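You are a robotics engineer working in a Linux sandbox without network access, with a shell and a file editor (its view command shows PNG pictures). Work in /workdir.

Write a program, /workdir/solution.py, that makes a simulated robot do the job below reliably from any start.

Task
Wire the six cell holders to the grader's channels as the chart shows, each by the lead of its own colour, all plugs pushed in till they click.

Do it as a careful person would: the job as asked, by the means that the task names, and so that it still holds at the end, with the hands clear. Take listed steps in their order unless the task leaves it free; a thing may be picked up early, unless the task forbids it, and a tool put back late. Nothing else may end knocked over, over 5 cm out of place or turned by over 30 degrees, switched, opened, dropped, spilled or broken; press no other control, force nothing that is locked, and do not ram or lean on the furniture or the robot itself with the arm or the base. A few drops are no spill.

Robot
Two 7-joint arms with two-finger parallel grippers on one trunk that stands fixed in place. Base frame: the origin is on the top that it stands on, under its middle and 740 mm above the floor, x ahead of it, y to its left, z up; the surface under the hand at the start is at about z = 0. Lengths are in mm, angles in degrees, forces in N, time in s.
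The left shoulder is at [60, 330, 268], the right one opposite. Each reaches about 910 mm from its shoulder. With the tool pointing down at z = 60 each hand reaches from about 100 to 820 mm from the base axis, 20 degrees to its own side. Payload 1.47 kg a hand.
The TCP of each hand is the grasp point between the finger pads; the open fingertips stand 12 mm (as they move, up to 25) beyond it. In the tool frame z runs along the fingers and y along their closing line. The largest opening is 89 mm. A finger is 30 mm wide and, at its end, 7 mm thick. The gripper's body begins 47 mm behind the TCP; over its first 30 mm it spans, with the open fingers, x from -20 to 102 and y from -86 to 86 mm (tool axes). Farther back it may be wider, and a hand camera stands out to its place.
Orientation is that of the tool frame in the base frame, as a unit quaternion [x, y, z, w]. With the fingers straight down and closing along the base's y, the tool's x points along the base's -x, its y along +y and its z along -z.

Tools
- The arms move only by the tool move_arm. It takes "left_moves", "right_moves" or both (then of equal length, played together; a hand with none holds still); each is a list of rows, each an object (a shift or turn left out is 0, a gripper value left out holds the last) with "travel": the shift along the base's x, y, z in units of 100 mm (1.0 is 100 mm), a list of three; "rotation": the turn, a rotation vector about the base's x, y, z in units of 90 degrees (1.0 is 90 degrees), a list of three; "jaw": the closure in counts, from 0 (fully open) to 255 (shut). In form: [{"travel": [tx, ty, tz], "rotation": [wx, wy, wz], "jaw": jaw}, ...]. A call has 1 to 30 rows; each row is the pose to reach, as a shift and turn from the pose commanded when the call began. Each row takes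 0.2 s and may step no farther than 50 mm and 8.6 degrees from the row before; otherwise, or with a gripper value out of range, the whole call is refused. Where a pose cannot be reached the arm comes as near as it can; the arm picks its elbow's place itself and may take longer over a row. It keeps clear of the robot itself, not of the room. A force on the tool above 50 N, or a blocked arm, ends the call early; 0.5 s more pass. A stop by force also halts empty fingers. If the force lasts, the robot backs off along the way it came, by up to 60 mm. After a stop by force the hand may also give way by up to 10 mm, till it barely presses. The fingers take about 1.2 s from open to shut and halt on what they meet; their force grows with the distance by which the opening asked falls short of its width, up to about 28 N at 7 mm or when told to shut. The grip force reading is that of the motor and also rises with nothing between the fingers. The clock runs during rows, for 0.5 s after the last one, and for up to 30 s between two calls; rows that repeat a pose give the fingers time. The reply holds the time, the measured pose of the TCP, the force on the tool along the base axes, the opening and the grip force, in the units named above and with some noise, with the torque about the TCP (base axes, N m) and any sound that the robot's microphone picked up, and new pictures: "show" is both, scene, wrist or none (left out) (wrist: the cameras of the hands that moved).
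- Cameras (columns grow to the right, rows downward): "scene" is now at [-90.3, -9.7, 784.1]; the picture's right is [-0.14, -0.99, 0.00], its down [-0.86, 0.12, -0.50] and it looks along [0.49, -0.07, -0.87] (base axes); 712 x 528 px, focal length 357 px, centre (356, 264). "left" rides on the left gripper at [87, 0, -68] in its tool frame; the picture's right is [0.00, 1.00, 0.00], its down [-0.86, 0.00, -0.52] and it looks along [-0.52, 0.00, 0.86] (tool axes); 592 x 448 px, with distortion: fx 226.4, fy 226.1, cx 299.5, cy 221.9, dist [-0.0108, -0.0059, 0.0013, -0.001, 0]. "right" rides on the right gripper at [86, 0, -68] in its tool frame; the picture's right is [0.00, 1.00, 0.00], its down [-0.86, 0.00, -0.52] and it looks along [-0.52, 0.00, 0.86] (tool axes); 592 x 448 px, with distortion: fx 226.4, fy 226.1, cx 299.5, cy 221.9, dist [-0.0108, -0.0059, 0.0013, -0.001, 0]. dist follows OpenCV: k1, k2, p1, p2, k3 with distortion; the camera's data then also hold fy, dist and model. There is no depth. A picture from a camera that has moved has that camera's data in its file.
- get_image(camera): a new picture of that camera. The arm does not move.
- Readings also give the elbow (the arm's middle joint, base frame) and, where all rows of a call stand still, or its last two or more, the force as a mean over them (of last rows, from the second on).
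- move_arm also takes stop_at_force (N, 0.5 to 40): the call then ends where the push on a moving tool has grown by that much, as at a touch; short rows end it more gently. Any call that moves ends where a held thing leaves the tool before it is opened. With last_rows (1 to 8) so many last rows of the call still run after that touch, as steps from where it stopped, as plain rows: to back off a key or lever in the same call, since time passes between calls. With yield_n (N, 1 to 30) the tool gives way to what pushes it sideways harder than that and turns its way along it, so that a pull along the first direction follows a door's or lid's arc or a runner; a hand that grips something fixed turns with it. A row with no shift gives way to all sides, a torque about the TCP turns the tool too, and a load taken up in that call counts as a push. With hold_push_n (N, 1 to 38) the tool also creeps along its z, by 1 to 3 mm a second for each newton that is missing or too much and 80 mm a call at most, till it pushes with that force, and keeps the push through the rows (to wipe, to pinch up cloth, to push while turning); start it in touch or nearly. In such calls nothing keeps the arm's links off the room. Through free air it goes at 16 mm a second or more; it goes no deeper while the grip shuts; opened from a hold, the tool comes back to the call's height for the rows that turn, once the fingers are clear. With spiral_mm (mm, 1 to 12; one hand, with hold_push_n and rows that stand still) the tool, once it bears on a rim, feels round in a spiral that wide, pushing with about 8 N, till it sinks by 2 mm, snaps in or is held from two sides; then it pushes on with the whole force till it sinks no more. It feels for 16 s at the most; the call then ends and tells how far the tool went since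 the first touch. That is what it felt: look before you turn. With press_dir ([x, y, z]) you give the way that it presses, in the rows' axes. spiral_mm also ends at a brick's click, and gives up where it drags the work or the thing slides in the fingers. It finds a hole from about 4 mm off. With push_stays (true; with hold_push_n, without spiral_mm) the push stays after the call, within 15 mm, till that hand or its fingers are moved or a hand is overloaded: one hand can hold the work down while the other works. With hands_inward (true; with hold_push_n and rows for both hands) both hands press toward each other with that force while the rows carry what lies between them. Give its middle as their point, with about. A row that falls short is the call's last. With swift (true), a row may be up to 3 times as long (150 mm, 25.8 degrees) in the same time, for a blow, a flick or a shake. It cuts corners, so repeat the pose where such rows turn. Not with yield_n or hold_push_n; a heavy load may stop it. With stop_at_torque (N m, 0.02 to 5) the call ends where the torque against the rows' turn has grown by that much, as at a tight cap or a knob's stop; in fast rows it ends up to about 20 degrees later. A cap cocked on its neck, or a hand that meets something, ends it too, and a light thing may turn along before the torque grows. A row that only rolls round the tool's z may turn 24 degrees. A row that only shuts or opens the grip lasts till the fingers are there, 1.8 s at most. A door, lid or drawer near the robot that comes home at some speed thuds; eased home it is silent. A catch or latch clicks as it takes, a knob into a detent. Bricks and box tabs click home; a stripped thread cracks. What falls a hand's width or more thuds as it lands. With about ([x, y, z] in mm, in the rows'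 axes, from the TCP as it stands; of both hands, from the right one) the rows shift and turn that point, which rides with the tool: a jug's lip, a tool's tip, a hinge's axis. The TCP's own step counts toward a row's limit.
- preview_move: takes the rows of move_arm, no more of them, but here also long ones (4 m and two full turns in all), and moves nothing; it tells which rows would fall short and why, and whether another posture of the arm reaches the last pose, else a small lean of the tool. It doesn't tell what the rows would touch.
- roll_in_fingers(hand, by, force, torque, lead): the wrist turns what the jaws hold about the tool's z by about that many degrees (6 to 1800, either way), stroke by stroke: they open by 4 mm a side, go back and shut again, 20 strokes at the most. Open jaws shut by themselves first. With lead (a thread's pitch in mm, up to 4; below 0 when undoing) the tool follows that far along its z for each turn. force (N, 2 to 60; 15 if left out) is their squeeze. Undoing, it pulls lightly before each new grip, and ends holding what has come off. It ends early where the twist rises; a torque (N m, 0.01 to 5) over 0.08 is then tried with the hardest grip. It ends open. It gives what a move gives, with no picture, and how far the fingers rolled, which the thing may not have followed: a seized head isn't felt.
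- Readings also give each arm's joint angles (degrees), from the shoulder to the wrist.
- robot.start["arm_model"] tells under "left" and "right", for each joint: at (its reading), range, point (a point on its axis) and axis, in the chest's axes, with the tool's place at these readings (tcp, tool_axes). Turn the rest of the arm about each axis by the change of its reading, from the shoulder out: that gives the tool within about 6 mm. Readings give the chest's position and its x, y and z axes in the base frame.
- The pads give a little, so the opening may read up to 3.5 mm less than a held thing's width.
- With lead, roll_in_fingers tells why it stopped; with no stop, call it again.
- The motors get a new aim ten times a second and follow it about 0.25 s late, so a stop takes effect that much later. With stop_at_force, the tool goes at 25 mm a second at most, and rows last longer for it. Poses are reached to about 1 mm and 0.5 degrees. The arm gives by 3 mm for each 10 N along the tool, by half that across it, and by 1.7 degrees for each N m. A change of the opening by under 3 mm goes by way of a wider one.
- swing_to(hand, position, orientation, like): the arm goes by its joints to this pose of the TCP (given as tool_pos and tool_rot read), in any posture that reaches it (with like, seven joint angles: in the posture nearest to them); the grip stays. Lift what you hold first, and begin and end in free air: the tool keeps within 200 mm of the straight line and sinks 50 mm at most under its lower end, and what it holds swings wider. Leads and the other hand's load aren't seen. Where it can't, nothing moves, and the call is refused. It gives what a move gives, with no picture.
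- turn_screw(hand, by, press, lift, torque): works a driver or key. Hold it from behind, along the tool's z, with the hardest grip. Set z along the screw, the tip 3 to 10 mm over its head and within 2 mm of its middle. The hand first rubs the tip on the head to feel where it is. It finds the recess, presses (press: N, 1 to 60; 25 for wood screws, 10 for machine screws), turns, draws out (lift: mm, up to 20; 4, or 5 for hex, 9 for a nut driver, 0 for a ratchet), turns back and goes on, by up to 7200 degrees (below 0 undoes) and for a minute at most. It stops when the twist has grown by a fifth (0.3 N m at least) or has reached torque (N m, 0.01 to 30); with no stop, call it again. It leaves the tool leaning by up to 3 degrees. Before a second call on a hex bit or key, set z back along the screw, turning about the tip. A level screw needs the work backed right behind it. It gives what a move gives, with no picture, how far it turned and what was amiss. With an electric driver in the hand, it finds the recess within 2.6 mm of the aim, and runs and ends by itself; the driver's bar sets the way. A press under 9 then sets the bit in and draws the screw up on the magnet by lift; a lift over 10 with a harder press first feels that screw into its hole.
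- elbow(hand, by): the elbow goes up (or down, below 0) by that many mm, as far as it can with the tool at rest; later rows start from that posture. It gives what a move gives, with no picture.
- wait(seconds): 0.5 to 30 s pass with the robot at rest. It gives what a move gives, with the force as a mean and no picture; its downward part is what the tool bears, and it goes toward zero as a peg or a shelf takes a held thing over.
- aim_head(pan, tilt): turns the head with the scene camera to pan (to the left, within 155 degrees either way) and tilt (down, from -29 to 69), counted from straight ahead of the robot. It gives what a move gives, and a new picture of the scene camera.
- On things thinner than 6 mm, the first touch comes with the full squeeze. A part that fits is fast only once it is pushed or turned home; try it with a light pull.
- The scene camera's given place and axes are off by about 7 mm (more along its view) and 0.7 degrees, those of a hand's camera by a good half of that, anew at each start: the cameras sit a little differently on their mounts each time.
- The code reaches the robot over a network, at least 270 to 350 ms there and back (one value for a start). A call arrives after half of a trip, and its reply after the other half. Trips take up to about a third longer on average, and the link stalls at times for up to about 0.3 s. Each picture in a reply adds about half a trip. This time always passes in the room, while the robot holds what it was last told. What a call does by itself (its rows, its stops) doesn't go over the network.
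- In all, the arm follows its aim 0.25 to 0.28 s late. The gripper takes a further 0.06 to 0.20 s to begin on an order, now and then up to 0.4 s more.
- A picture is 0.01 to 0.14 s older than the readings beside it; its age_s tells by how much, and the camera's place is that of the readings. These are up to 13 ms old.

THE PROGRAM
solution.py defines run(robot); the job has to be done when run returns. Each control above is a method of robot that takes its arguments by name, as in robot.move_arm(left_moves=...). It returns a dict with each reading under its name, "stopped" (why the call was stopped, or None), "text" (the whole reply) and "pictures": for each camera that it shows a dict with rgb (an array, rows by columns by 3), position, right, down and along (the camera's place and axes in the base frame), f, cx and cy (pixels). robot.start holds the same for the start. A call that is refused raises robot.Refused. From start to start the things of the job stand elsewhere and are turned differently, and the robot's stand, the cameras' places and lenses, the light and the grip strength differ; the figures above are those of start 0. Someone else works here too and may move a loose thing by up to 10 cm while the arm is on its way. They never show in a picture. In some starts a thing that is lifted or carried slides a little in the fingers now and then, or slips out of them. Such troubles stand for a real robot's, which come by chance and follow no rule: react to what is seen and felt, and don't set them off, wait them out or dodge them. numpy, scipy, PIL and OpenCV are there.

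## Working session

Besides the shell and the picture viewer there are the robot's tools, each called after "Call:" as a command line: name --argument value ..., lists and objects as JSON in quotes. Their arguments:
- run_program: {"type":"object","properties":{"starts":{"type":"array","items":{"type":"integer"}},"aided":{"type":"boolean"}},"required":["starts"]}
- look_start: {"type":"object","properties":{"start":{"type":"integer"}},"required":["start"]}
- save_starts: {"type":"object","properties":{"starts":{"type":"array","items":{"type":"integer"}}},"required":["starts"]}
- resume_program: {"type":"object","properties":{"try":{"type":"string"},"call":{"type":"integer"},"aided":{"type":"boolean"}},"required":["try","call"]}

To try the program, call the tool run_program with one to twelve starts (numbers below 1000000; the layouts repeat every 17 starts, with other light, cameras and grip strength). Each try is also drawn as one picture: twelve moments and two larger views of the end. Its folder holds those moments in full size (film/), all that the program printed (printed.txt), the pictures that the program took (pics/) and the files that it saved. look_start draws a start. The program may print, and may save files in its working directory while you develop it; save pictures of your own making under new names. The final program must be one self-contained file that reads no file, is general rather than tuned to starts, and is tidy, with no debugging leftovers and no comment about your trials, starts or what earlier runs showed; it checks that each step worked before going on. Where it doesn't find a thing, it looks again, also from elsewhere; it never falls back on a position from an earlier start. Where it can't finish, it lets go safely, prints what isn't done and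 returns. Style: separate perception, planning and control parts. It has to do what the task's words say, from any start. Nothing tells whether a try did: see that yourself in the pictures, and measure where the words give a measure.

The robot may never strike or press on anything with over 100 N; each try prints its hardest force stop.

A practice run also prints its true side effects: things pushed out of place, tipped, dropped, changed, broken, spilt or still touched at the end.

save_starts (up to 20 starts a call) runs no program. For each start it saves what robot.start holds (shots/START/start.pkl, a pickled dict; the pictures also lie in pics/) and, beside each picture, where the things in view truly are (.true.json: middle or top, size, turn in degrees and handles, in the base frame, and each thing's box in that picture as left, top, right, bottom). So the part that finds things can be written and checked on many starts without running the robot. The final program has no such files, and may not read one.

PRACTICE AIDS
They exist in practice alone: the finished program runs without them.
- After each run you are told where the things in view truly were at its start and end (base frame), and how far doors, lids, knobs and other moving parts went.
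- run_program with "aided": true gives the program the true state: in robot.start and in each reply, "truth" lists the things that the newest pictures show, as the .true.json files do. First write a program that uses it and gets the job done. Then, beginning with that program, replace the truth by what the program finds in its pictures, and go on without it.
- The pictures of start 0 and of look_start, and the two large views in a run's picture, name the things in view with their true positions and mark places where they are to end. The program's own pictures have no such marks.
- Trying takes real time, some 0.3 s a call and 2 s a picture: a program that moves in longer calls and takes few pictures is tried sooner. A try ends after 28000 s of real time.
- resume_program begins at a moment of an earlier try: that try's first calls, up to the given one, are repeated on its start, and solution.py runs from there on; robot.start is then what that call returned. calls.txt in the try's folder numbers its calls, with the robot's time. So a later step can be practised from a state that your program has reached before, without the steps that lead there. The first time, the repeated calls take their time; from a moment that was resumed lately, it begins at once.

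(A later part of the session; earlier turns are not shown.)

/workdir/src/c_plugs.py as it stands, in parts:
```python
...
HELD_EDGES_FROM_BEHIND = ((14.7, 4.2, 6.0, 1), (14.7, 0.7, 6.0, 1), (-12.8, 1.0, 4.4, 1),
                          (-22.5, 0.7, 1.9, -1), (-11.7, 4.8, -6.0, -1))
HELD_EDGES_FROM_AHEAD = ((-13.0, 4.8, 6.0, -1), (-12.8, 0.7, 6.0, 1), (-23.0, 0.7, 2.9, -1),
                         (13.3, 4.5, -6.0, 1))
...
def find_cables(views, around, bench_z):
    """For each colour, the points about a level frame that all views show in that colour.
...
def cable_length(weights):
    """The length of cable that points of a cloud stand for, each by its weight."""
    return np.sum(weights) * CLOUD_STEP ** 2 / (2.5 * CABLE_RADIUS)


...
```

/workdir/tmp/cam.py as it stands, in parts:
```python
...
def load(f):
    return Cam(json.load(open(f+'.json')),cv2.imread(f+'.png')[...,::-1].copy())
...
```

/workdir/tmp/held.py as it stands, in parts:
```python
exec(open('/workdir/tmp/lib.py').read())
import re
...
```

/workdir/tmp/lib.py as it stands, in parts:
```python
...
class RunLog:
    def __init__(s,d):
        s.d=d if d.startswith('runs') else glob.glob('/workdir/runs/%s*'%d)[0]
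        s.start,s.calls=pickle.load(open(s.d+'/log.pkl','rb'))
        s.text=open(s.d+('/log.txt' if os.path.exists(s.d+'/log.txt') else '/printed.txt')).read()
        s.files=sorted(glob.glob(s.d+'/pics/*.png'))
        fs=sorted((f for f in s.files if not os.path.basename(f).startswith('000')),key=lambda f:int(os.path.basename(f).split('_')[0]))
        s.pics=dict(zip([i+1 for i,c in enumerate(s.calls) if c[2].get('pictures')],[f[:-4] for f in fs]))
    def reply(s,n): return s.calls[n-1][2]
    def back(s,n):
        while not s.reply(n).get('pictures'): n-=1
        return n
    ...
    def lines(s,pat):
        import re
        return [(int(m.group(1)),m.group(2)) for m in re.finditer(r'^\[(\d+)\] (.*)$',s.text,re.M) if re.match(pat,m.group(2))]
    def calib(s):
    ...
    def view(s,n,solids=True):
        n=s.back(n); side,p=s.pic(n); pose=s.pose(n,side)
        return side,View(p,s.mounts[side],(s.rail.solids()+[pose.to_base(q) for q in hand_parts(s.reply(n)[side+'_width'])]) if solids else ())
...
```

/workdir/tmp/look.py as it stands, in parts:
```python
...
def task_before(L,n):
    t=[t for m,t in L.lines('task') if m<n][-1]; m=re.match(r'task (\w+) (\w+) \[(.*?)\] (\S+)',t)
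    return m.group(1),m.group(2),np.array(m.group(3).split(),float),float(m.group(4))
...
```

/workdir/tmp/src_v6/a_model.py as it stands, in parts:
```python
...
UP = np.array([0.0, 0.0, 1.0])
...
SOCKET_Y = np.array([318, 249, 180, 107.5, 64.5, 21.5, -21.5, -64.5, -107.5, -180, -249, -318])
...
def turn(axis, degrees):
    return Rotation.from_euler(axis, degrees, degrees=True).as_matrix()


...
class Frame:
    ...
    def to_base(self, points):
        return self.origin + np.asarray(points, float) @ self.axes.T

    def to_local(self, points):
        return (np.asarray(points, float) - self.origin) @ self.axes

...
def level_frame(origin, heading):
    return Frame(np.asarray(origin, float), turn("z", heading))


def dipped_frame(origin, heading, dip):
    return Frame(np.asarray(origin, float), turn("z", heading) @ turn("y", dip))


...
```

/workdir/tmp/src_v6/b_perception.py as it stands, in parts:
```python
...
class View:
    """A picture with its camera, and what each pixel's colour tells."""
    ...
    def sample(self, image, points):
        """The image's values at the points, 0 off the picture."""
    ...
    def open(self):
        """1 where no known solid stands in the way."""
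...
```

```bash
cd /workdir; cat src/b_perception.py | sed -n 1,140p
```

```text
# ======================================================================================
# Perception
# ======================================================================================


def ramp(values, low, high):
    return np.clip((values - low) / (high - low), 0.0, 1.0)


def plane_grid(origin, across, down, size, step):
    """Rows by columns of points on a plane."""
    columns, rows = np.meshgrid(np.arange(0, size[0] + step / 2, step),
                                np.arange(0, size[1] + step / 2, step))
    return origin + columns[..., None] * np.asarray(across) + rows[..., None] * np.asarray(down)


class View:
    """A picture with its camera, and what each pixel's colour tells."""

    def __init__(self, picture, mount=None, solids=()):
        """mount corrects the camera's place (mm) and turn (degrees); solids hide the bench."""
        self.picture = picture
        self.rgb = picture["rgb"]
        self.solids = solids
        given = np.array([picture["right"], picture["down"], picture["along"]], float).T
        self.frame = Frame(np.array(picture["position"], float),
                           Rotation.from_matrix(given).as_matrix())
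        if mount is not None:
            twist = Rotation.from_rotvec(mount[3:], degrees=True).as_matrix()
            self.frame = self.frame.carrying(Frame(mount[:3], twist))
        self.focal = np.array([picture["f"], picture.get("fy", picture["f"])])
        self.centre = np.array([picture["cx"], picture["cy"]])
        self.distortion = np.array(picture.get("dist", np.zeros(5)), float)

    def project(self, points):
        """Pixels of points; those far outside the field of view land well off the picture."""
        local = self.frame.to_local(points)
        flat = local[..., :2] / np.maximum(local[..., 2:], 1.0)
        x, y = flat[..., 0], flat[..., 1]
        squared = np.minimum(x * x + y * y, 3.0)
        k1, k2, p1, p2, k3 = self.distortion
        gain = 1 + squared * (k1 + squared * (k2 + squared * k3))
        xc, yc = np.clip(x, -2, 2), np.clip(y, -2, 2)
        bent = np.stack([x * gain + 2 * p1 * xc * yc + p2 * (squared + 2 * xc * xc),
                         y * gain + p1 * (squared + 2 * yc * yc) + 2 * p2 * xc * yc], -1)
        return bent * self.focal + self.centre

    def pixels_per_mm(self, point):
        return self.focal[0] / max(self.frame.to_local(point)[2], 1.0)

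    def sample(self, image, points):
        """The image's values at the points, 0 off the picture."""
        points = np.asarray(points, float)
        pixels = np.clip(self.project(points).reshape(-1, 2), -9, 9999).astype(np.float32)
        count, width = len(pixels), 1024
        pixels = np.pad(pixels, ((0, -count % width), (0, 0))).reshape(-1, width, 2)
        values = cv2.remap(image, pixels, None, cv2.INTER_LINEAR)
        return values.reshape((-1,) + image.shape[2:])[:count].reshape(
            points.shape[:-1] + image.shape[2:])

    @cached_property
    def open(self):
        """1 where no known solid stands in the way."""
        mask = np.ones(self.rgb.shape[:2], np.uint8)
        for solid in self.solids:
            local = self.frame.to_local(edge_points(solid))
            local = local[local[:, 2] > 5]
            if len(local) > 2:
                unbent = local[:, :2] / local[:, 2:] * self.focal + self.centre
                cv2.fillConvexPoly(mask, cv2.convexHull(unbent.round().astype(np.int32)), 0)
        pixels = np.dstack(np.indices(mask.shape)[::-1])
        rays = np.dstack([(pixels - self.centre) / self.focal, np.ones(mask.shape)])
        unbent = 2 * pixels - self.project(self.frame.to_base(100 * rays))
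        mask = cv2.remap(mask, np.float32(unbent), None, cv2.INTER_NEAREST, borderMode=cv2.BORDER_REPLICATE)
        return cv2.erode(mask, np.ones((3, 3))).astype(np.float32)

    @cached_property
    def brightness(self):
        return self.rgb.max(2).astype(np.float32)

    @cached_property
    def relative(self):
        """The picture as a multiple of the bench top's colour."""
        bench = plane_grid([440, 380, 0], [0, -1, 0], [-1, 0, 0], (800, 320), 5)
        rgb = self.rgb.astype(np.float32)
        seen = self.sample(rgb, bench)[self.sample(self.open, bench) > 0.99]
        if len(seen) < 100:
            seen = rgb[self.open > 0]
        return rgb / np.maximum(np.median(seen, 0), 1).astype(np.float32)

    @cached_property
    def colours(self):
        """For each lead colour, how much of each pixel it fills (0 to 1)."""
        relative = self.relative
        level = relative.mean(2)
        tints = np.array([TINTS[name] for name in COLOURS[:-1]], np.float32)
        hues = tints - tints.mean(1, keepdims=True)
        lengths = np.linalg.norm(hues, axis=1)
        along = (relative - level[..., None]) @ (hues / lengths[:, None]).T
        nearest = along.argmax(2)
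        maps = {}
        for i, name in enumerate(COLOURS[:-1]):
            amount = along[..., i] / lengths[i]
            purity = amount * (tints[i].mean() + 0.1) / (level + 0.1)
            maps[name] = np.minimum(ramp(purity, 0.32, 0.72), ramp(amount, 0.12, 0.40)) * (nearest == i)
        whiteness = relative / np.float32(TINTS["white"])
        grey = ramp(whiteness.min(2) / (whiteness.max(2) + 0.01), 0.83, 0.91)
        fringes = cv2.dilate(np.maximum(maps["blue"], maps["purple"]), np.ones((5, 5)))
        shaded = grey * ramp(whiteness.min(2), 0.40, 0.50) * (1 - ramp(fringes, 0.1, 0.4))
        maps["white"] = np.maximum(ramp(whiteness.min(2), 0.55, 0.80), shaded)
        return {name: image.astype(np.float32) for name, image in maps.items()}

    @cached_property
    def any_colour(self):
        return np.max(list(self.colours.values()), 0)

    @cached_property
    def dark(self):
        """How much of each pixel is black plastic."""
        return (ramp(self.relative.max(2), 0.78, 0.45) * (1 - self.any_colour)).astype(np.float32)


def fine_peak(score, peak):
    """A peak's column and row to a fraction of a step."""
    padded = np.pad(score, 1, mode="reflect")
    row, column = peak[0] + 1, peak[1] + 1
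    return np.array(peak[::-1]) + [
        (a - c) / min(2 * (a - 2 * b + c), -1e-9)
        for a, b, c in (padded[row, column - 1:column + 2], padded[row - 1:row + 2, column])]


def edge_points(solid, steps=5):
    """Points on the lines between all corners of a convex solid."""
    first, second = np.triu_indices(len(solid), 1)
    shares = np.linspace(0, 1, steps)[:, None, None]
    return (solid[first] * (1 - shares) + solid[second] * shares).reshape(-1, 3)


# ---- the rail and the chart ----------------------------------------------------------
```

```bash
cd /workdir; cat > tmp/t52.py <<'E'
exec(open('/workdir/tmp/lib.py').read())
import re
cs=pickle.load(open('tmp/held.pkl','rb'))
def fit(view, expected, rises, tips):
    from_behind = expected.to_local(view.frame.origin)[0] < 0
    edges = np.array(HELD_EDGES_FROM_BEHIND if from_behind else HELD_EDGES_FROM_AHEAD)
    probes = np.array([[[[x + step * bright, y * flank, z] for step in (0.9, -0.9)] for flank in (1, -1)] for x, y, z, bright in edges])
    tipped = np.array([probes @ turn("y", tip).T for tip in tips])
    points = expected.to_base(tipped[:, None] + np.outer(rises, UP)[:, None, None, None])
    shades = view.sample(view.rgb.astype(np.float32), points)
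    contrast = (shades[..., 0, :] - shades[..., 1, :]).mean(-2).max(-1).clip(0)
    score = np.sqrt(contrast + 6).sum(-1) - 0.2 * np.abs(rises+1) - 0.06 * np.abs(tips)[:, None]
    tip, rise = np.unravel_index(score.argmax(), score.shape)
    return rises[rise], tips[tip]
for c in cs:
    v=View(c['pic'],c['mount']); exp=Frame(*c['exp'])
    f=fit(v,exp,np.arange(-6,3.1,.25),np.arange(-8,16.1,1))
    if c['seen'] is None or abs(f[0]-c['seen'][0])>.3 or abs(f[1]-c['seen'][1])>1: print(c['run'][-7:],c['n'],c['colour'],c['behind'],c['seen'],f,c.get('off'))
print('--- down forces')
rows=[]
for d in sorted(glob.glob('runs/02[0-3]_start*')):
    L=RunLog(d)
    ls=L.lines('.')
    for i,(n,t) in enumerate(ls):
        m=re.match(r'down \[.*?\] (\[.*?\])',t)
        if m:
            F=np.array(eval(m.group(1))); nx=[u for k,u in ls[i+1:i+8] if not u.startswith('STOP')][:3]
            rows.append((np.linalg.norm(F),d[5:],n,F,[u[:28] for u in nx]))
print(len(rows),np.percentile([r[0] for r in rows],[50,75,90,95,99]))
for r in sorted(rows,key=lambda r:-r[0])[:60]: print(round(r[0],1),*r[1:])
E
python tmp/t52.py; python - <<'E'
exec(open('/workdir/tmp/lib.py').read())
L=RunLog('023_start10'); L.calib()
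n=L.back(len(L.calls))
for t in L.reply(n)['truth']: print(t)
E
```

```text
start10 33 white True (8.0, -44.0) (np.float64(-2.0), np.float64(0.0)) None
start10 52 white True (3.5, -1.0) (np.float64(3.0), np.float64(-1.0)) [ 0.8  0.2 -1.4]
start10 116 red False (-1.0, 41.0) (np.float64(0.25), np.float64(0.0)) None
start10 235 red True (-3.75, -11.0) (np.float64(-4.0), np.float64(-8.0)) None
start10 524 yellow False (-2.5, 3.0) (np.float64(-1.5), np.float64(0.0)) [ 1.8 -0.1 -0.1]
start10 664 green False (-0.5, 38.0) (np.float64(0.25), np.float64(3.0)) None
start14 273 yellow False (-2.25, 12.0) (np.float64(-2.0), np.float64(10.0)) [ 0.7  0.4 -2.8]
start15 152 green False (2.25, 41.0) (np.float64(3.0), np.float64(6.0)) None
start15 172 green False (-0.5, 38.0) (np.float64(1.0), np.float64(1.0)) None
start15 193 green False (-0.5, 38.0) (np.float64(1.0), np.float64(0.0)) None
start15 212 green False (-1.75, 37.0) (np.float64(-0.25), np.float64(0.0)) None
start15 230 green False (-2.25, 37.0) (np.float64(-1.0), np.float64(-2.0)) None
_start2 232 green False (2.75, 10.0) (np.float64(2.5), np.float64(12.0)) [-0.1 -0.5  0.7]
_start2 299 white True (8.0, -45.0) (np.float64(-3.0), np.float64(1.0)) None
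_start2 326 white True (6.75, -28.0) (np.float64(-1.5), np.float64(6.0)) None
_start2 361 white True (6.75, -25.0) (np.float64(-2.0), np.float64(5.0)) None
_start4 32 white False None (np.float64(-0.5), np.float64(1.0)) None
_start6 222 red False (-0.75, 39.0) (np.float64(1.0), np.float64(-1.0)) None
_start6 266 blue True (-3.0, -12.0) (np.float64(-3.25), np.float64(-8.0)) None
_start6 305 blue True (-10.0, -30.0) (np.float64(-4.5), np.float64(16.0)) None
_start6 454 blue True (0.0, -25.0) (np.float64(1.0), np.float64(-8.0)) None
_start7 286 white False None (np.float64(-1.75), np.float64(2.0)) None
_start9 96 green False (-0.5, 39.0) (np.float64(0.75), np.float64(0.0)) None
--- down forces
534 [0.9 1.2 1.6 2.3 4.2]
5.0 023_start6 93 [-1.  -2.1  4.4] ['gripped 13.2 [-0.2 -0.4 -0.4', 'edges [55. 36. 73. 74.]', 'held 13.2 (-1.0, 0.0) [ 6.9 ']
4.9 023_start4 310 [1.  1.  4.7] ['gripped 13.2 [0.9 1.5 0.1] [', 'edges [51. 27. 86. 34.]', 'held 13.2 (-1.25, 9.0) [ 4.3']
4.8 023_start6 133 [-1.   0.7  4.6] ['gripped 13.1 [ 0.5 -1.2 -0.5', 'edges [56. 14. 44. 96.]', 'held 13.1 (3.25, 0.0) [ 6.2 ']
4.4 023_start4 109 [-1.4  0.7  4.1] ['slid [-2.1  0.7 -2.3] [-2.0,', 'gripped 13.1 [-2.5  1.   1.6', 'pull [1.03, -1.66, -0.73]']
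4.4 023_start12 133 [0.5 0.5 4.3] ['slid [ 0.8  0.  -0.2] [0.2, ', 'gripped 13.4 [-0.5 -0.2  0.5', 'edges [54. 31. 48. 59.]']
4.3 023_start4 67 [ 0.7 -1.6  3.9] ['gripped 13.2 [ 0.1  0.7 -0.9', 'edges [62. 13. 41. 93.]', 'held 12.9 (1.25, 2.0) [ 5.8 ']
4.1 021_start12 165 [1.2 0.9 3.8] ['slid [ 1.  -0.  -0.6] [2.8, ', 'gripped 13.3 [0.8 0.4 0.5] [', 'edges [52. 18. 31. 21.]']
4.1 023_start15 341 [ 2.  -1.   3.4] ['HEARD pop, thud', 'gripped 32.6 [ 0.7  5.6 -0.7', 'SETBACK the fingers did not ']
4.0 021_start14 27 [-0.9 -1.7  3.5] ['gripped 13.2 [0.5 0.6 0.9] [', 'edges [76. 88. 55. 82. 93.]', 'held 12.7 (0.0, -2.0) [-7.2 ']
3.8 021_start7 353 [-0.7 -0.1  3.7] ['SETBACK something is under t', "plugs [('purple', 139.0, -21", "ranks {'green': 0.0, 'purple"]
3.4 023_start10 111 [-1.1  0.   3.2] ['gripped 12.7 [ 0.7 -1.9 -0.9', 'edges [131.  27.  80. 127.]', 'held 13.4 (-1.0, 41.0) [ 5. ']
3.2 023_start6 217 [-0.8  1.5  2.7] ['gripped 12.7 [-0.2 -0.3  2.7', 'edges [84. 21. 88. 77.]', 'held 13.2 (-0.75, 39.0) [ 6.']
3.1 023_start9 375 [-0.5 -0.1  3.1] ['cable gripped 3.2 [-0.7 -1.2', 'swing [317.2 -56.9 250.7] [ ', "plugs [('white', 265.0, 101."]
3.1 021_start2 182 [ 1.3 -0.9  2.7] ['gripped 13.3 [-1.6 -1.1 -0.5', 'edges [62. 75. 35. 49. 40.]', 'held 13.3 (-0.25, 0.0) [-5.3']
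3.1 023_start4 151 [1.1 0.9 2.7] ['slid [-1.9 -0.8 -0.2] [0.2, ', 'gripped 13.6 [-0.6 -1.4  0.4', 'haul [245.4 -14.8 549.4]']
3.0 023_start7 322 [ 0.5 -2.1  2.1] ['gripped 13.1 [-0.8 -0.4  1.3', 'edges [13. 12. 57. 92. 30.]', 'held 13.1 (-1.0, 2.0) [-6.7 ']
3.0 021_start4 150 [1.3 0.2 2.7] ['slid [ 0.7  1.2 -0.2] [0.0, ', 'close look [ 223.  -281.8   ', 'grasp [123.  -0.   0.] openi']
2.9 021_start13 235 [-1.3  0.3  2.6] ['gripped 13.3 [0.3 0.2 2.2] [', 'edges [74. 66. 24. 52. 84.]', 'held 13.3 (0.0, -8.0) [-6.4 ']
2.9 021_start13 105 [-0.5  1.5  2.4] ['gripped 12.8 [ 1.5  0.1 -1.1', 'edges [ 50.  66.  52. 107.  ', 'held 13.0 (-1.25, 1.0) [-5.7']
2.9 023_start1 45 [-0.4 -0.5  2.8] ['slid [27.7  2.  -0.2] [-0.8,', 'SETBACK the cables do not gi', "plugs [('white', 286.0, -185"]
2.8 023_start10 133 [-0.4  0.6  2.7] ['gripped 17.3 [-0.9  0.7 -0.8', 'SETBACK the fingers did not ', "plugs [('green', 274.0, 91.0"]
2.7 021_start7 388 [ 0.6 -0.5  2.6] ['gripped 13.0 [1.  0.3 2.4] [', 'edges [71. 55. 28. 51. 76.]', 'held 12.8 (-1.5, 0.0) [-5.3 ']
2.7 023_start6 350 [ 0.2 -1.   2.5] ['cable gripped 3.3 [0.6 0.2 2', 'pull [1.43, -1.92, -2.46]', 'pull [1.64, -2.5, -3.38]']
2.6 023_start16 70 [-1.4  0.8  2.1] ['gripped 13.2 [ 0.8  0.  -0.7', 'edges [ 9. 18. 54. 73. 35.]', 'held 13.0 (-4.5, 6.0) [-6.6 ']
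2.6 021_start0 445 [0.7 1.2 2.2] ['slid [-2.4 -1.2  0.3] [1.2, ', 'gripped 12.8 [-0.7 -1.2 -0.2', 'edges [77. 88. 46. 71. 85.]']
2.4 021_start2 49 [0.2 0.3 2.4] ['SETBACK something is under t', "plugs [('blue', 212.0, 16.0,", "ranks {'red': 1.7, 'yellow':"]
2.4 021_start2 515 [-0.6  0.8  2.2] ['SETBACK something is under t', "plugs [('blue', 276.0, -15.0", "ranks {'blue': 0.0}"]
2.3 021_start8 283 [-0.6  0.6  2.1] ['gripped 12.7 [-1.8  1.1  1.9', 'edges [50. 51. 23. 27. 15.]', 'held 13.4 (0.75, 2.0) [-7.4 ']
2.3 023_start9 198 [-1.3 -0.7  1.7] ['gripped 14.4 [0.1 0.8 1.2] [', 'pull [-0.5, 2.02, -0.03]', 'pull [0.0, 0.18, -0.34]']
2.2 023_start12 201 [-0.4  0.4  2.1] ['cable gripped 3.6 [-0.2 -0.2', 'swing [317.7 -24.4 251.3] [ ', "plugs [('yellow', 287.0, -50"]
2.2 021_start11 263 [-0.4  1.5  1.5] ['cable gripped 3.3 [0.4 0.1 0', "plugs [('purple', 284.0, -12", "ranks {'purple': 0.0}"]
2.1 021_start14 156 [-0.4  0.2  2.1] ['cable gripped 3.3 [-0.9 -0.9', 'pull [-0.34, 0.18, -2.53]', 'pull [-0.33, 0.34, -4.3]']
2.1 023_start0 130 [0.1 1.6 1.4] ['gripped 14.6 [ 0.3 -0.4  1.2', 'edges [  2.  74.  90. 143.  ', 'held 13.8 (-3.25, 1.0) [-5.9']
2.1 021_start12 110 [-0.5 -0.8  1.9] ['gripped 13.3 [1.7 0.3 0.3] [', 'edges [69. 69. 41. 49. 59.]', 'held 13.5 (-1.75, 0.0) [-6.7']
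2.1 021_start15 273 [ 0.4 -1.2  1.7] ['slid [-90.4   1.2  -0.4] [0.', 'close look [265.7 107.5   7.', 'grasp [-51.  -5.   0.] openi']
2.1 023_start2 124 [-1.1  0.2  1.8] ['slid [ 0.  -0.4  0.2] [-0.6,', 'gripped 14.6 [-0.3  0.4 -0. ', 'pull [1.19, 2.96, -0.3]']
2.1 021_start0 375 [-1.8  0.   1. ] ['slid [-29.6  -0.    0.6] [-0', 'close look [262.9 -99.8   6.', 'grasp [-123.   -0.   16.] op']
2.0 021_start11 228 [-1.5 -0.5  1.3] ['gripped 14.6 [-0.9 -1.4  1.1', 'edges [36. 48. 81. 59.]', 'held 13.3 (-2.5, 1.0) [ 7.2 ']
2.0 021_start4 274 [-0.5  1.2  1.5] ['gripped 14.4 [0.2 0.1 0.4] [', 'pull [1.3, -2.01, -0.91]', 'pull [2.03, -3.28, -1.6]']
2.0 023_start7 69 [ 0.  -0.8  1.8] ['gripped 13.3 [ 1.  -0.7 -0.1', 'edges [57. 49. 24. 47. 73.]', 'held 13.3 (-0.75, 0.0) [-5.6']
1.9 021_start0 466 [0.1 0.7 1.8] ['gripped 13.0 [-0.   0.3  0.7', 'edges [ 0. 73. 40. 50. 79.]', 'held 13.0 (-0.75, 0.0) [-6.6']
1.9 021_start5 173 [ 0.  -0.1  1.9] ['gripped 12.7 [-0.4 -0.5  2.2', 'edges [82. 79. 38. 70. 67.]', 'held 13.4 (0.5, 5.0) [-5.9  ']
1.9 023_start9 176 [ 0.6 -0.6  1.7] ['slid [-0.   0.7 -1.2] [-0.5,', 'gripped 13.1 [-0.9 -0.6  1.3', 'pull [0.45, 0.28, -2.7]']
1.9 021_start14 47 [-0.8  0.6  1.6] ['SETBACK something is under t', "plugs [('white', 257.0, -93.", "ranks {'red': 0.0, 'yellow':"]
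1.8 023_start7 202 [-0.6  0.3  1.7] ['SETBACK something is under t', "plugs [('white', 237.0, -262", "ranks {'red': 0.0, 'purple':"]
1.8 023_start10 47 [ 0.2 -0.2  1.8] ['gripped 12.8 [2.  1.1 0.9] [', 'edges [ 53.  33. 126. 124.  ', 'held 12.8 (3.5, -1.0) [-4.6 ']
1.7 021_start7 252 [-0.8  0.6  1.4] ['gripped 13.0 [0.2 0.6 1.1] [', 'edges [32. 30. 82.  0.]', 'held 13.0 (-1.25, 2.0) [ 6.2']
1.7 023_start6 27 [ 1.  -0.5 -1.3] ['gripped 13.3 [ 0.4 -0.9 -0.2', 'edges [ 19.  31.  83. 115.  ', 'held 13.3 (-2.5, -1.0) [-7.5']
1.7 021_start16 48 [-0.6  0.   1.6] ['gripped 15.0 [ 1.4 -0.   0.5', 'edges [31. 13. 33. 41.]', 'held 14.1 (-3.0, -2.0) [ 6.6']
1.7 021_start14 366 [ 0.   0.  -1.7] ['gripped 13.0 [1.2 0.6 1. ] [', 'edges [ 84. 106.  57.  79. 1', 'held 13.3 (-2.0, 0.0) [-6.3 ']
1.7 023_start2 340 [-0.8 -0.9  1.2] ['SETBACK something is under t', "plugs [('white', 214.0, 85.0", "ranks {'blue': 0.7, 'white':"]
1.7 021_start2 27 [ 0.  -1.2  1.2] ['gripped 12.8 [-0.2  0.6 -1.1', 'edges [52. 69. 46. 59. 11.]', 'held 13.4 (-1.75, 0.0) [-5.9']
1.7 021_start0 103 [-0.1  1.5  0.7] ['gripped 13.3 [-0.2  1.6  0.3', 'edges [ 71.  82.  74. 146. 1', 'held 13.2 (-0.25, 1.0) [-5. ']
1.6 022_start14 111 [0.  0.4 1.6] ['gripped 13.2', 'HEARD pop', "note unplugged 1.09 ['pop']"]
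1.6 021_start7 380 [0.3 0.2 1.6] ['slid [0.2 0.8 0. ] [-0.8, 0.', 'close look [ 320.5 -180.    ', 'grasp [-30.  -0.   0.] openi']
1.6 023_start2 49 [-0.2 -0.3  1.6] ['SETBACK something is under t', "plugs [('purple', 214.0, -16", "ranks {'red': 1.7, 'yellow':"]
1.6 021_start2 229 [ 1.  -0.8  1. ] ['slid [-0.9  0.3  0.6] [-0.6,', 'gripped 13.2 [ 0.7 -0.2 -0.7', 'edges [ 5.  0. 17. 16.]']
1.6 023_start7 184 [-1.   1.  -0.8] ['gripped 12.7 [-0.1 -0.   0.9', 'edges [11. 57. 36. 58. 60.]', 'held 12.9 (-0.75, 1.0) [-6.6']
1.6 021_start14 338 [ 0.1 -1.6  0.1] ['gripped 13.1 [ 0.4  0.1 -0.3', 'edges [90. 24. 37. 86.]', 'held 13.1 (-2.5, 1.0) [ 6.6 ']
1.6 023_start12 265 [-0.4  0.3  1.5] ['cable gripped 3.6 [ 0.3 -0.6', "plugs [('yellow', 233.0, -55", "ranks {'yellow': 0.0}"]
{'name': 'red lead', 'centre': [387.0, 218.0, 33.0], 'corners': [[409.0, 313.0, 37.0], [394.0, 321.0, 40.0], [388.0, 69.0, 37.0], [406.0, 63.0, 36.0]], 'top_z': 51.0}
{'name': 'red plug', 'centre': [428.0, 61.0, 36.0], 'size': [13.0, 13.0, 48.0], 'yaw': -95.0, 'tilt': 89, 'foot_top_z': [29.0, 43.0]}
{'name': 'red plug', 'centre': [431.0, 313.0, 37.0], 'size': [13.0, 13.0, 48.0], 'yaw': -179.0, 'tilt': 88, 'foot_top_z': [29.0, 44.0]}
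{'name': 'white lead', 'centre': [294.0, 175.0, 17.0], 'corners': [[409.0, 103.0, 36.0], [409.0, 243.0, 37.0], [189.0, 210.0, 8.0], [186.0, 181.0, 10.0]], 'top_z': 37.0}
{'name': 'white plug', 'centre': [430.0, 243.0, 36.0], 'size': [13.0, 13.0, 48.0], 'yaw': -153.0, 'tilt': 89, 'foot_top_z': [29.0, 43.0]}
{'name': 'white plug', 'centre': [431.0, 103.0, 36.0], 'size': [13.0, 13.0, 48.0], 'yaw': -3.0, 'tilt': 90, 'foot_top_z': [29.0, 43.0]}
{'name': 'blue lead', 'centre': [195.0, 102.0, 22.0], 'corners': [[321.0, -27.0, 80.0], [204.0, 224.0, 2.0], [113.0, 124.0, 2.0], [289.0, -22.0, 74.0]], 'top_z': 80.0}
{'name': 'blue plug', 'centre': [343.0, -27.0, 80.0], 'size': [13.0, 13.0, 48.0], 'yaw': 96.0, 'tilt': 90, 'foot_top_z': [73.0, 86.0]}
{'name': 'blue plug', 'centre': [232.0, 126.0, 7.0], 'size': [13.0, 13.0, 48.0], 'yaw': 10.0, 'tilt': 90, 'foot_top_z': [0.0, 13.0]}
{'name': 'yellow lead', 'centre': [291.0, -102.0, 14.0], 'corners': [[407.0, -184.0, 37.0], [407.0, 15.0, 36.0], [204.0, -94.0, 2.0], [192.0, -134.0, 3.0]], 'top_z': 37.0}
{'name': 'yellow plug', 'centre': [429.0, 15.0, 36.0], 'size': [13.0, 13.0, 48.0], 'yaw': -134.0, 'tilt': 90, 'foot_top_z': [29.0, 43.0]}
{'name': 'yellow plug', 'centre': [428.0, -185.0, 36.0], 'size': [13.0, 13.0, 48.0], 'yaw': 138.0, 'tilt': 89, 'foot_top_z': [29.0, 44.0]}
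{'name': 'green lead', 'centre': [300.0, -159.0, 27.0], 'corners': [[409.0, -254.0, 38.0], [409.0, -70.0, 37.0], [202.0, -153.0, 22.0], [202.0, -167.0, 7.0]], 'top_z': 44.0}
{'name': 'green plug', 'centre': [430.0, -70.0, 36.0], 'size': [13.0, 13.0, 48.0], 'yaw': 32.0, 'tilt': 89, 'foot_top_z': [29.0, 43.0]}
{'name': 'green plug', 'centre': [430.0, -254.0, 37.0], 'size': [13.0, 13.0, 48.0], 'yaw': -90.0, 'tilt': 88, 'foot_top_z': [29.0, 44.0]}
{'name': 'purple lead', 'centre': [325.0, -235.0, 13.0], 'corners': [[409.0, -323.0, 37.0], [408.0, -114.0, 34.0], [360.0, -135.0, 17.0], [256.0, -290.0, 2.0]], 'top_z': 38.0}
```

```bash
cd /workdir; cat > tmp/t53.py <<'E'
exec(open('/workdir/tmp/lib.py').read())
import re
for d in sys.argv[1:]:
    L=RunLog(d); L.calib(); hist={}
    for n in range(1,len(L.calls)+1):
        r=L.reply(n)
        if not r.get('pictures'): continue
        for t in r.get('truth',[]):
            if t['name'].endswith('plug'):
                p=L.rail.frame.to_local(t['centre']); i=np.abs(SOCKET_Y-p[1]).argmin()
                if p[0]>-24 and abs(p[2])<3 and abs(p[1]-SOCKET_Y[i])<3:
                    h=hist.setdefault(int(i),[]); v=round(float(p[0]),1)
                    if not h or abs(h[-1][1]-v)>.5: h.append((n,v))
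    gaps={int(t.split()[1]):t.split()[2] for n,t in L.lines('gap')}
    print(d)
    for i in sorted(hist): print('  ',i,hist[i],'seen gap',gaps.get(i))
E
python tmp/t53.py 023_start10 023_start2 023_start9 023_start16 023_start6 023_start4
```

```text
023_start10
   0 [(489, -13.1)] seen gap None
   1 [(81, -14.1)] seen gap None
   3 [(59, -13.1)] seen gap None
   4 [(101, -14.1), (271, -13.1), (434, -15.1), (466, -16.1)] seen gap None
   5 [(510, -13.1), (582, -15.1)] seen gap None
   7 [(650, -14.1)] seen gap None
   9 [(533, -14.0), (582, -16.0)] seen gap None
   10 [(694, -14.0)] seen gap None
023_start2
   0 [(263, -14.5)] seen gap -0.75
   1 [(576, -13.5)] seen gap -0.75
   2 [(423, -14.5)] seen gap -0.25
   3 [(453, -13.5)] seen gap -0.75
   4 [(284, -13.5)] seen gap -0.75
   5 [(40, -13.5), (137, -15.5)] seen gap 0.5
   6 [(401, -13.6)] seen gap -0.5
   7 [(201, -14.6)] seen gap -0.75
   9 [(93, -13.6)] seen gap 0.5
   10 [(241, -14.6)] seen gap 0.5
023_start9
   0 [(149, -13.5)] seen gap 0.0
   1 [(408, -13.5)] seen gap -0.25
   2 [(261, -14.5)] seen gap 0.0
   3 [(354, -14.5), (389, -15.5)] seen gap 1.25
   4 [(167, -14.5)] seen gap 0.25
   5 [(189, -14.5)] seen gap 0.5
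   6 [(240, -14.5)] seen gap 0.5
   7 [(84, -14.5)] seen gap 0.75
   9 [(214, -14.5)] seen gap -1.0
   10 [(126, -14.6)] seen gap -0.25
023_start16
   0 [(62, -13.8)] seen gap -0.5
   1 [(102, -14.7)] seen gap 0.5
   2 [(306, -14.6)] seen gap 0.5
   3 [(83, -15.5)] seen gap 1.25
   4 [(39, -14.5)] seen gap -0.5
   5 [(167, -13.4)] seen gap -0.75
   6 [(284, -14.4)] seen gap -0.75
   7 [(212, -14.3)] seen gap -0.75
   9 [(191, -14.1)] seen gap -0.75
   10 [(265, -14.1)] seen gap -1.0
023_start6
   0 [(250, -15.8)] seen gap 1.5
   1 [(61, -14.7)] seen gap 1.0
   2 [(538, -15.6)] seen gap 0.75
   3 [(40, -14.4)] seen gap 1.25
   4 [(208, -15.4)] seen gap 1.0
   5 [(83, -14.3), (276, -15.3)] seen gap 0.75
   6 [(518, -15.2)] seen gap 0.5
   7 [(124, -15.1)] seen gap 1.0
   9 [(106, -14.9)] seen gap -1.5
   10 [(147, -14.8)] seen gap -1.5
023_start4
   0 [(420, -14.5)] seen gap 0.5
   1 [(141, -15.5)] seen gap 0.75
   2 [(465, -15.4)] seen gap 0.5
   3 [(101, -15.4)] seen gap 1.75
   4 [(369, -15.3)] seen gap 1.0
   5 [(303, -15.3)] seen gap 1.0
   6 [(443, -15.3)] seen gap 0.75
   7 [(59, -15.3), (122, -16.3)] seen gap 1.75
   9 [(324, -15.2)] seen gap -0.75
   10 [(81, -15.1)] seen gap -0.5
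```

```bash
cd /workdir; cat > tmp/t54.py <<'E'
exec(open('/workdir/tmp/lib.py').read())
import re
rows=[];ab=[]
for d in sorted(glob.glob('runs/02[0-3]_start*')):
    L=RunLog(d); ls=L.lines('.'); h=None
    for i,(n,t) in enumerate(ls):
        m=re.search(r'hindrance (\S+)',t)
        if m: h=float(m.group(1)); g=t
        if t.startswith('gripped'):
            w=float(t.split()[1])
            if w>14.8 or w<12: rows.append((w,d[5:],n,h,re.search(r'grasp (\[.*?\])',g).group(1)))
    for i,(nm,kw,r) in enumerate(L.calls):
        if kw.get('stop_at_force')==11.0:
            s='left' if 'left_moves' in kw else 'right'; F=r[s+'_force']
            ab.append((round(np.linalg.norm(F),1),d[5:],i+1,F,[t[:30] for n,t in ls if n>i and not t.startswith('STOP')][:3]))
for r in sorted(rows): print(*r)
print(len(ab))
for r in sorted(ab,reverse=True)[:14]: print(*r)
E
python tmp/t54.py
```

```text
0.0 020_start5 158 0.33 [-117.   -0.  -32.]
0.0 020_start8 203 0.42 [105.  -0.  32.]
0.1 020_start4 153 5.23 [-93.   0.  32.]
0.2 020_start5 182 1.13 [-117.   -0.  -32.]
5.9 023_start15 265 0.0 [-90.  -0.   0.]
14.9 021_start15 322 0.0 [-90.  -0.  22.]
15.0 021_start16 49 0.0 [ 84.  -0. -25.]
16.8 021_start15 110 0.0 [-108.   -0.    0.]
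17.2 021_start4 490 0.0 [-96.  -0.   0.]
17.2 023_start15 618 0.35 [240.  -0.   0.]
17.2 023_start9 362 0.0 [102.  -0.   0.]
17.3 023_start10 134 0.86 [222. -10.   0.]
17.5 023_start2 460 0.0 [135. -10.   0.]
17.5 023_start6 405 0.0 [-93. -40.   0.]
17.6 023_start10 217 0.0 [75. -0.  0.]
17.7 023_start2 472 0.0 [132.  -0.   0.]
17.8 023_start15 585 0.0 [126.  -0.   0.]
17.8 023_start6 287 6.94 [-30.  15.  -0.]
17.9 023_start10 169 0.62 [150.  -0.   0.]
18.0 020_start9 122 0.0 [-270.   -0.    0.]
18.0 021_start7 552 0.0 [-36.  -0.   0.]
18.0 023_start10 306 0.0 [117.  -0.   0.]
18.0 023_start2 529 0.0 [153. -10.   0.]
18.0 023_start9 291 0.0 [141.  -0.   0.]
18.1 023_start10 205 0.0 [75. -0.  0.]
18.1 023_start10 374 0.0 [144.  -0.   0.]
18.1 023_start6 392 0.0 [-93. -40.   0.]
18.2 023_start2 378 0.29 [96. -0.  0.]
18.3 023_start10 316 0.0 [117.  -0.   0.]
18.3 023_start7 108 0.0 [-225.   -0.    0.]
32.6 023_start15 342 1.75 [168.  -0.  -7.]
535
2.8 023_start15 340 [1.8, 0.2, 2.1] ['down [ 0.7 -0.6 -0.4] [2.0, -1', 'HEARD pop, thud', 'gripped 32.6 [ 0.7  5.6 -0.7] ']
2.6 021_start12 162 [2.3, 0.4, 1.2] ['down [ 0.6 -0.1 -0.7] [1.2, 0.', 'slid [ 1.  -0.  -0.6] [2.8, 1.', 'gripped 13.3 [0.8 0.4 0.5] [ 5']
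2.0 021_start14 54 [0.4, 1.8, 0.7] ['down [-0.5 -1.5 -0.5] [-0.2, 1', 'cable gripped 2.7 [-0.  -1.5  ', 'swing [ 272.9 -121.9  250.9] [']
1.9 022_start2 54 [0.3, -1.5, 1.1] ['down [-0.8  0.   0.5] [-0.1, 0', 'gripped 12.6 [-0.1 -0.7 -0.1] ', 'edges [40. 37. 92. 60.]']
1.8 023_start15 574 [-0.8, -0.1, 1.6] ['down [ -0.5   0.1 -16.4] [-0.2', 'SETBACK something is under the', "plugs [('red', 247.0, -136.0, "]
1.8 021_start7 351 [0.8, -0.5, 1.5] ['down [-2.3  3.3 -4.6] [-0.7, -', 'SETBACK something is under the', "plugs [('purple', 139.0, -216."]
1.8 021_start12 198 [-1.2, 0.4, -1.3] ['down [ 0.  -1.4  0.1] [-0.1, 0', 'slid [-0.2  0.6 -0.3] [-0.2, 0', 'gripped 13.2 [0.5 0.3 0.7] [-6']
1.7 023_start4 205 [1.6, -0.4, -0.4] ['down [0.4 0.1 1.2] [-0.1, 0.3,', 'gripped 13.3', 'HEARD pop']
1.7 023_start16 24 [0.6, 1.2, -1.1] ['down [-0.5 -0.5  0.4] [0.8, 0.', 'gripped 13.2 [-0.1 -0.2 -0.4] ', 'edges [55. 54. 43. 54. 62.]']
1.6 023_start15 366 [-0.4, 0.9, 1.2] ['down [ 0.3 -0.9 -6. ] [-0.1, 1', 'SETBACK something is under the', "plugs [('purple', 188.0, -159."]
1.6 023_start10 588 [0.8, 0.1, 1.4] ['down [ 0.5 -1.1 -0.8] [-0.2, -', 'cable gripped 2.8 [ 0.7 -0.4  ', "plugs [('green', 274.0, 91.0, "]
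1.6 023_start10 325 [-0.6, -0.3, 1.5] ['down [ 0.6 -0.8 -0.6] [0.0, 0.', 'cable gripped 3.7 [-1.   0.2  ', "plugs [('red', 273.0, -100.0, "]
1.6 022_start7 77 [1.2, 1.0, -0.5] ['down [ 0.8  0.3 -0.2] [-0.6, -', 'gripped 13.2 [ 0.8  1.2 -0.2] ', 'haul [245.2  24.4 557.4]']
1.6 022_start14 26 [1.3, -0.8, 0.4] ['down [-0.2 -0.2 -1.2] [0.0, -0', 'gripped 13.0 [-0.2 -0.   0. ] ', 'haul [145.1  74.4 558.9]']
```

View /workdir/tmp/o2.png

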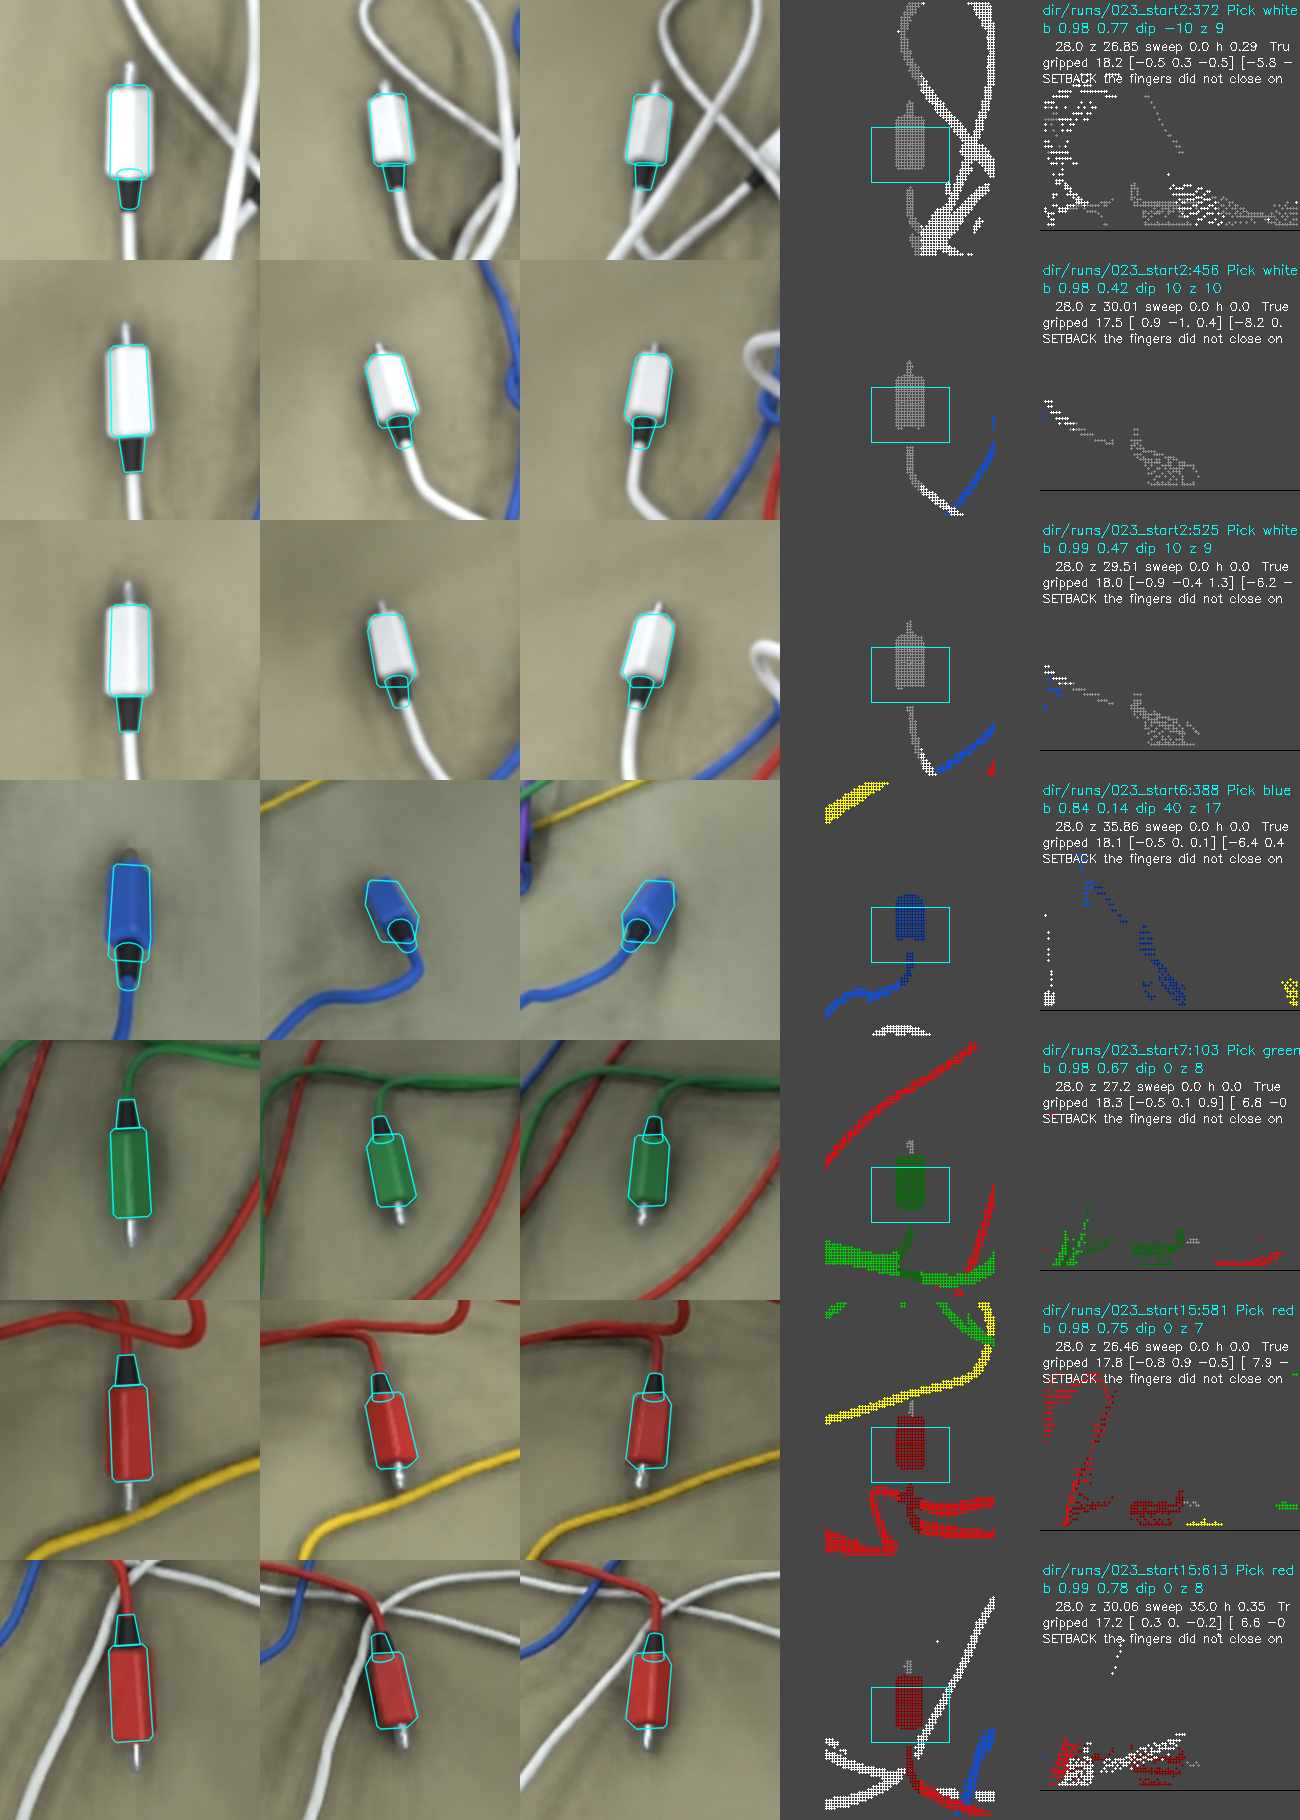

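```bash
cd /workdir; rm -rf tmp/src_v7; cp -r src tmp/src_v7; cat > tmp/t55.py <<'E'
exec(open('/workdir/tmp/look.py').read().split("if __name__")[0])
from multiprocessing import Pool
def job(d):
    L=RunLog(d); L.calib(); out=[]
    for n,t in L.lines('close look'):
        m=re.match(r'close look \[(.*?)\] (\S+) dip (\S+)',t)
        fr=dipped_frame(np.array(m.group(1).split(),float),float(m.group(2)),float(m.group(3)))
        kind,c,p,h=task_before(L,n)
        vs=[L.view(k)[1] for k in (n-2,n-1,n)]
        own=find_cables(vs,level_frame(fr.origin,fr.heading),L.rail.bench_z)[c]
        x,y,z=fr.to_local(own).T
        w=np.where(np.abs(x)<19,10.,6.)
        k=(np.abs(y)<w)&(np.abs(x+6.5)<16)
        nx=[u[:34] for j,u in L.lines('gripped|SETBACK|held') if j>=n][:2]
        out.append((d[5:],n,c,[round(cable_length(k&(z>lo)&(z<hi)),1) for lo,hi in ((16,99),(20,99),(20,36))],nx))
    return out
if __name__=='__main__':
    with Pool(2) as p: res=sum(p.map(job,sorted(glob.glob('runs/023_start*'))),[])
    print(len(res))
    for r in sorted(res,key=lambda r:-r[3][1])[:22]: print(*r)
E
time python tmp/t55.py
```

```text
213
023_start16 43 red [np.float64(32.5), np.float64(28.0), np.float64(25.5)] ['gripped 14.4 [1.2 0.1 1.5] [ 7.   ', 'held 14.0 (-1.75, -2.0) [ 7.   0. ']
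023_start15 338 red [np.float64(29.0), np.float64(27.0), np.float64(27.0)] ['gripped 32.6 [ 0.7  5.6 -0.7] [ 5.', 'SETBACK the fingers did not close ']
023_start7 198 red [np.float64(25.0), np.float64(25.0), np.float64(5.5)] ['SETBACK something is under the fin', 'gripped 13.2 [ 0.1  0.7 -0.1] [-6.']
023_start2 336 white [np.float64(22.5), np.float64(19.5), np.float64(18.0)] ['SETBACK something is under the fin', 'gripped 13.1 [ 0.2 -0.6 -0.8] [-7.']
023_start16 172 yellow [np.float64(17.0), np.float64(17.0), np.float64(2.5)] ['gripped 14.2 [-0.9 -0.2  1.1] [ 7.', 'held 13.7 (-3.5, 1.0) [ 7.   0.  2']
023_start2 427 white [np.float64(17.5), np.float64(17.0), np.float64(4.5)] ['gripped 12.8 [-0.4  0.4 -1.3] [-7.', 'held 12.8 (-3.5, 8.0) [-7.1 -0.  2']
023_start10 469 red [np.float64(16.0), np.float64(14.0), np.float64(14.0)] ['gripped 13.1 [-1.7 -1.8  0.4] [ 4.', 'held 13.1 (0.75, 0.0) [ 4.3  0.  2']
023_start2 267 red [np.float64(13.5), np.float64(13.5), np.float64(8.0)] ['gripped 14.4 [-0.1 -0.   1.3] [-6.', 'held 13.7 (-3.0, 0.0) [-6.3 -0.  2']
023_start9 298 white [np.float64(14.0), np.float64(12.5), np.float64(8.5)] ['SETBACK the cables do not give way', 'gripped 12.8 [-0.1  0.2  0.1] [-6.']
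023_start10 404 red [np.float64(15.5), np.float64(10.5), np.float64(8.0)] ['SETBACK the plug is no longer ther', 'SETBACK the cable does not lie fre']
023_start15 510 red [np.float64(10.5), np.float64(10.5), np.float64(0.5)] ['SETBACK the plug has no room', 'SETBACK the plug has no room']
023_start15 516 red [np.float64(10.0), np.float64(10.0), np.float64(5.5)] ['SETBACK the plug has no room', 'SETBACK the cables do not give way']
023_start10 414 red [np.float64(14.0), np.float64(9.5), np.float64(7.0)] ['SETBACK the plug is no longer ther', 'SETBACK the lead is caught']
023_start16 268 blue [np.float64(11.5), np.float64(9.5), np.float64(9.5)] ['gripped 13.0 [-0.8  0.8 -0.1] [-7.', 'held 13.0 (-2.0, 0.0) [-7.6  0.  1']
023_start2 372 white [np.float64(9.0), np.float64(9.0), np.float64(6.0)] ['gripped 18.2 [-0.5  0.3 -0.5] [-5.', 'SETBACK the fingers did not close ']
023_start0 126 yellow [np.float64(9.5), np.float64(8.5), np.float64(8.5)] ['gripped 14.6 [ 0.3 -0.4  1.2] [-5.', 'held 13.8 (-3.25, 1.0) [-5.9  0.  ']
023_start6 281 blue [np.float64(11.5), np.float64(7.5), np.float64(7.5)] ['gripped 17.8 [-1.  -0.2  0.6] [-7.', 'SETBACK the fingers did not close ']
023_start15 521 red [np.float64(7.0), np.float64(7.0), np.float64(2.0)] ['SETBACK the cables do not give way', 'gripped 13.4 [-0.7  0.2 -0.6] [-6.']
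023_start15 40 white [np.float64(6.5), np.float64(6.0), np.float64(6.0)] ['gripped 12.7 [-0.  -0.2  0.3] [-6.', 'held 13.2 (-2.5, 1.0) [-6.6  0.  2']
023_start7 45 yellow [np.float64(6.0), np.float64(6.0), np.float64(2.0)] ['gripped 14.5 [ 0.2 -0.5  0.8] [ 6.', 'held 13.6 (-4.0, 1.0) [ 6.9 -0.  2']
023_start12 220 yellow [np.float64(5.5), np.float64(4.5), np.float64(4.5)] ['SETBACK the plug has no room', 'gripped 13.3 [-0.3 -0.3  1.2] [-6.']
023_start2 45 yellow [np.float64(5.0), np.float64(4.5), np.float64(2.5)] ['SETBACK something is under the fin', 'gripped 12.9 [-0.9 -0.7 -0.3] [ 7.']
real	0m35.691s
user	1m4.507s
sys	0m4.117s
```

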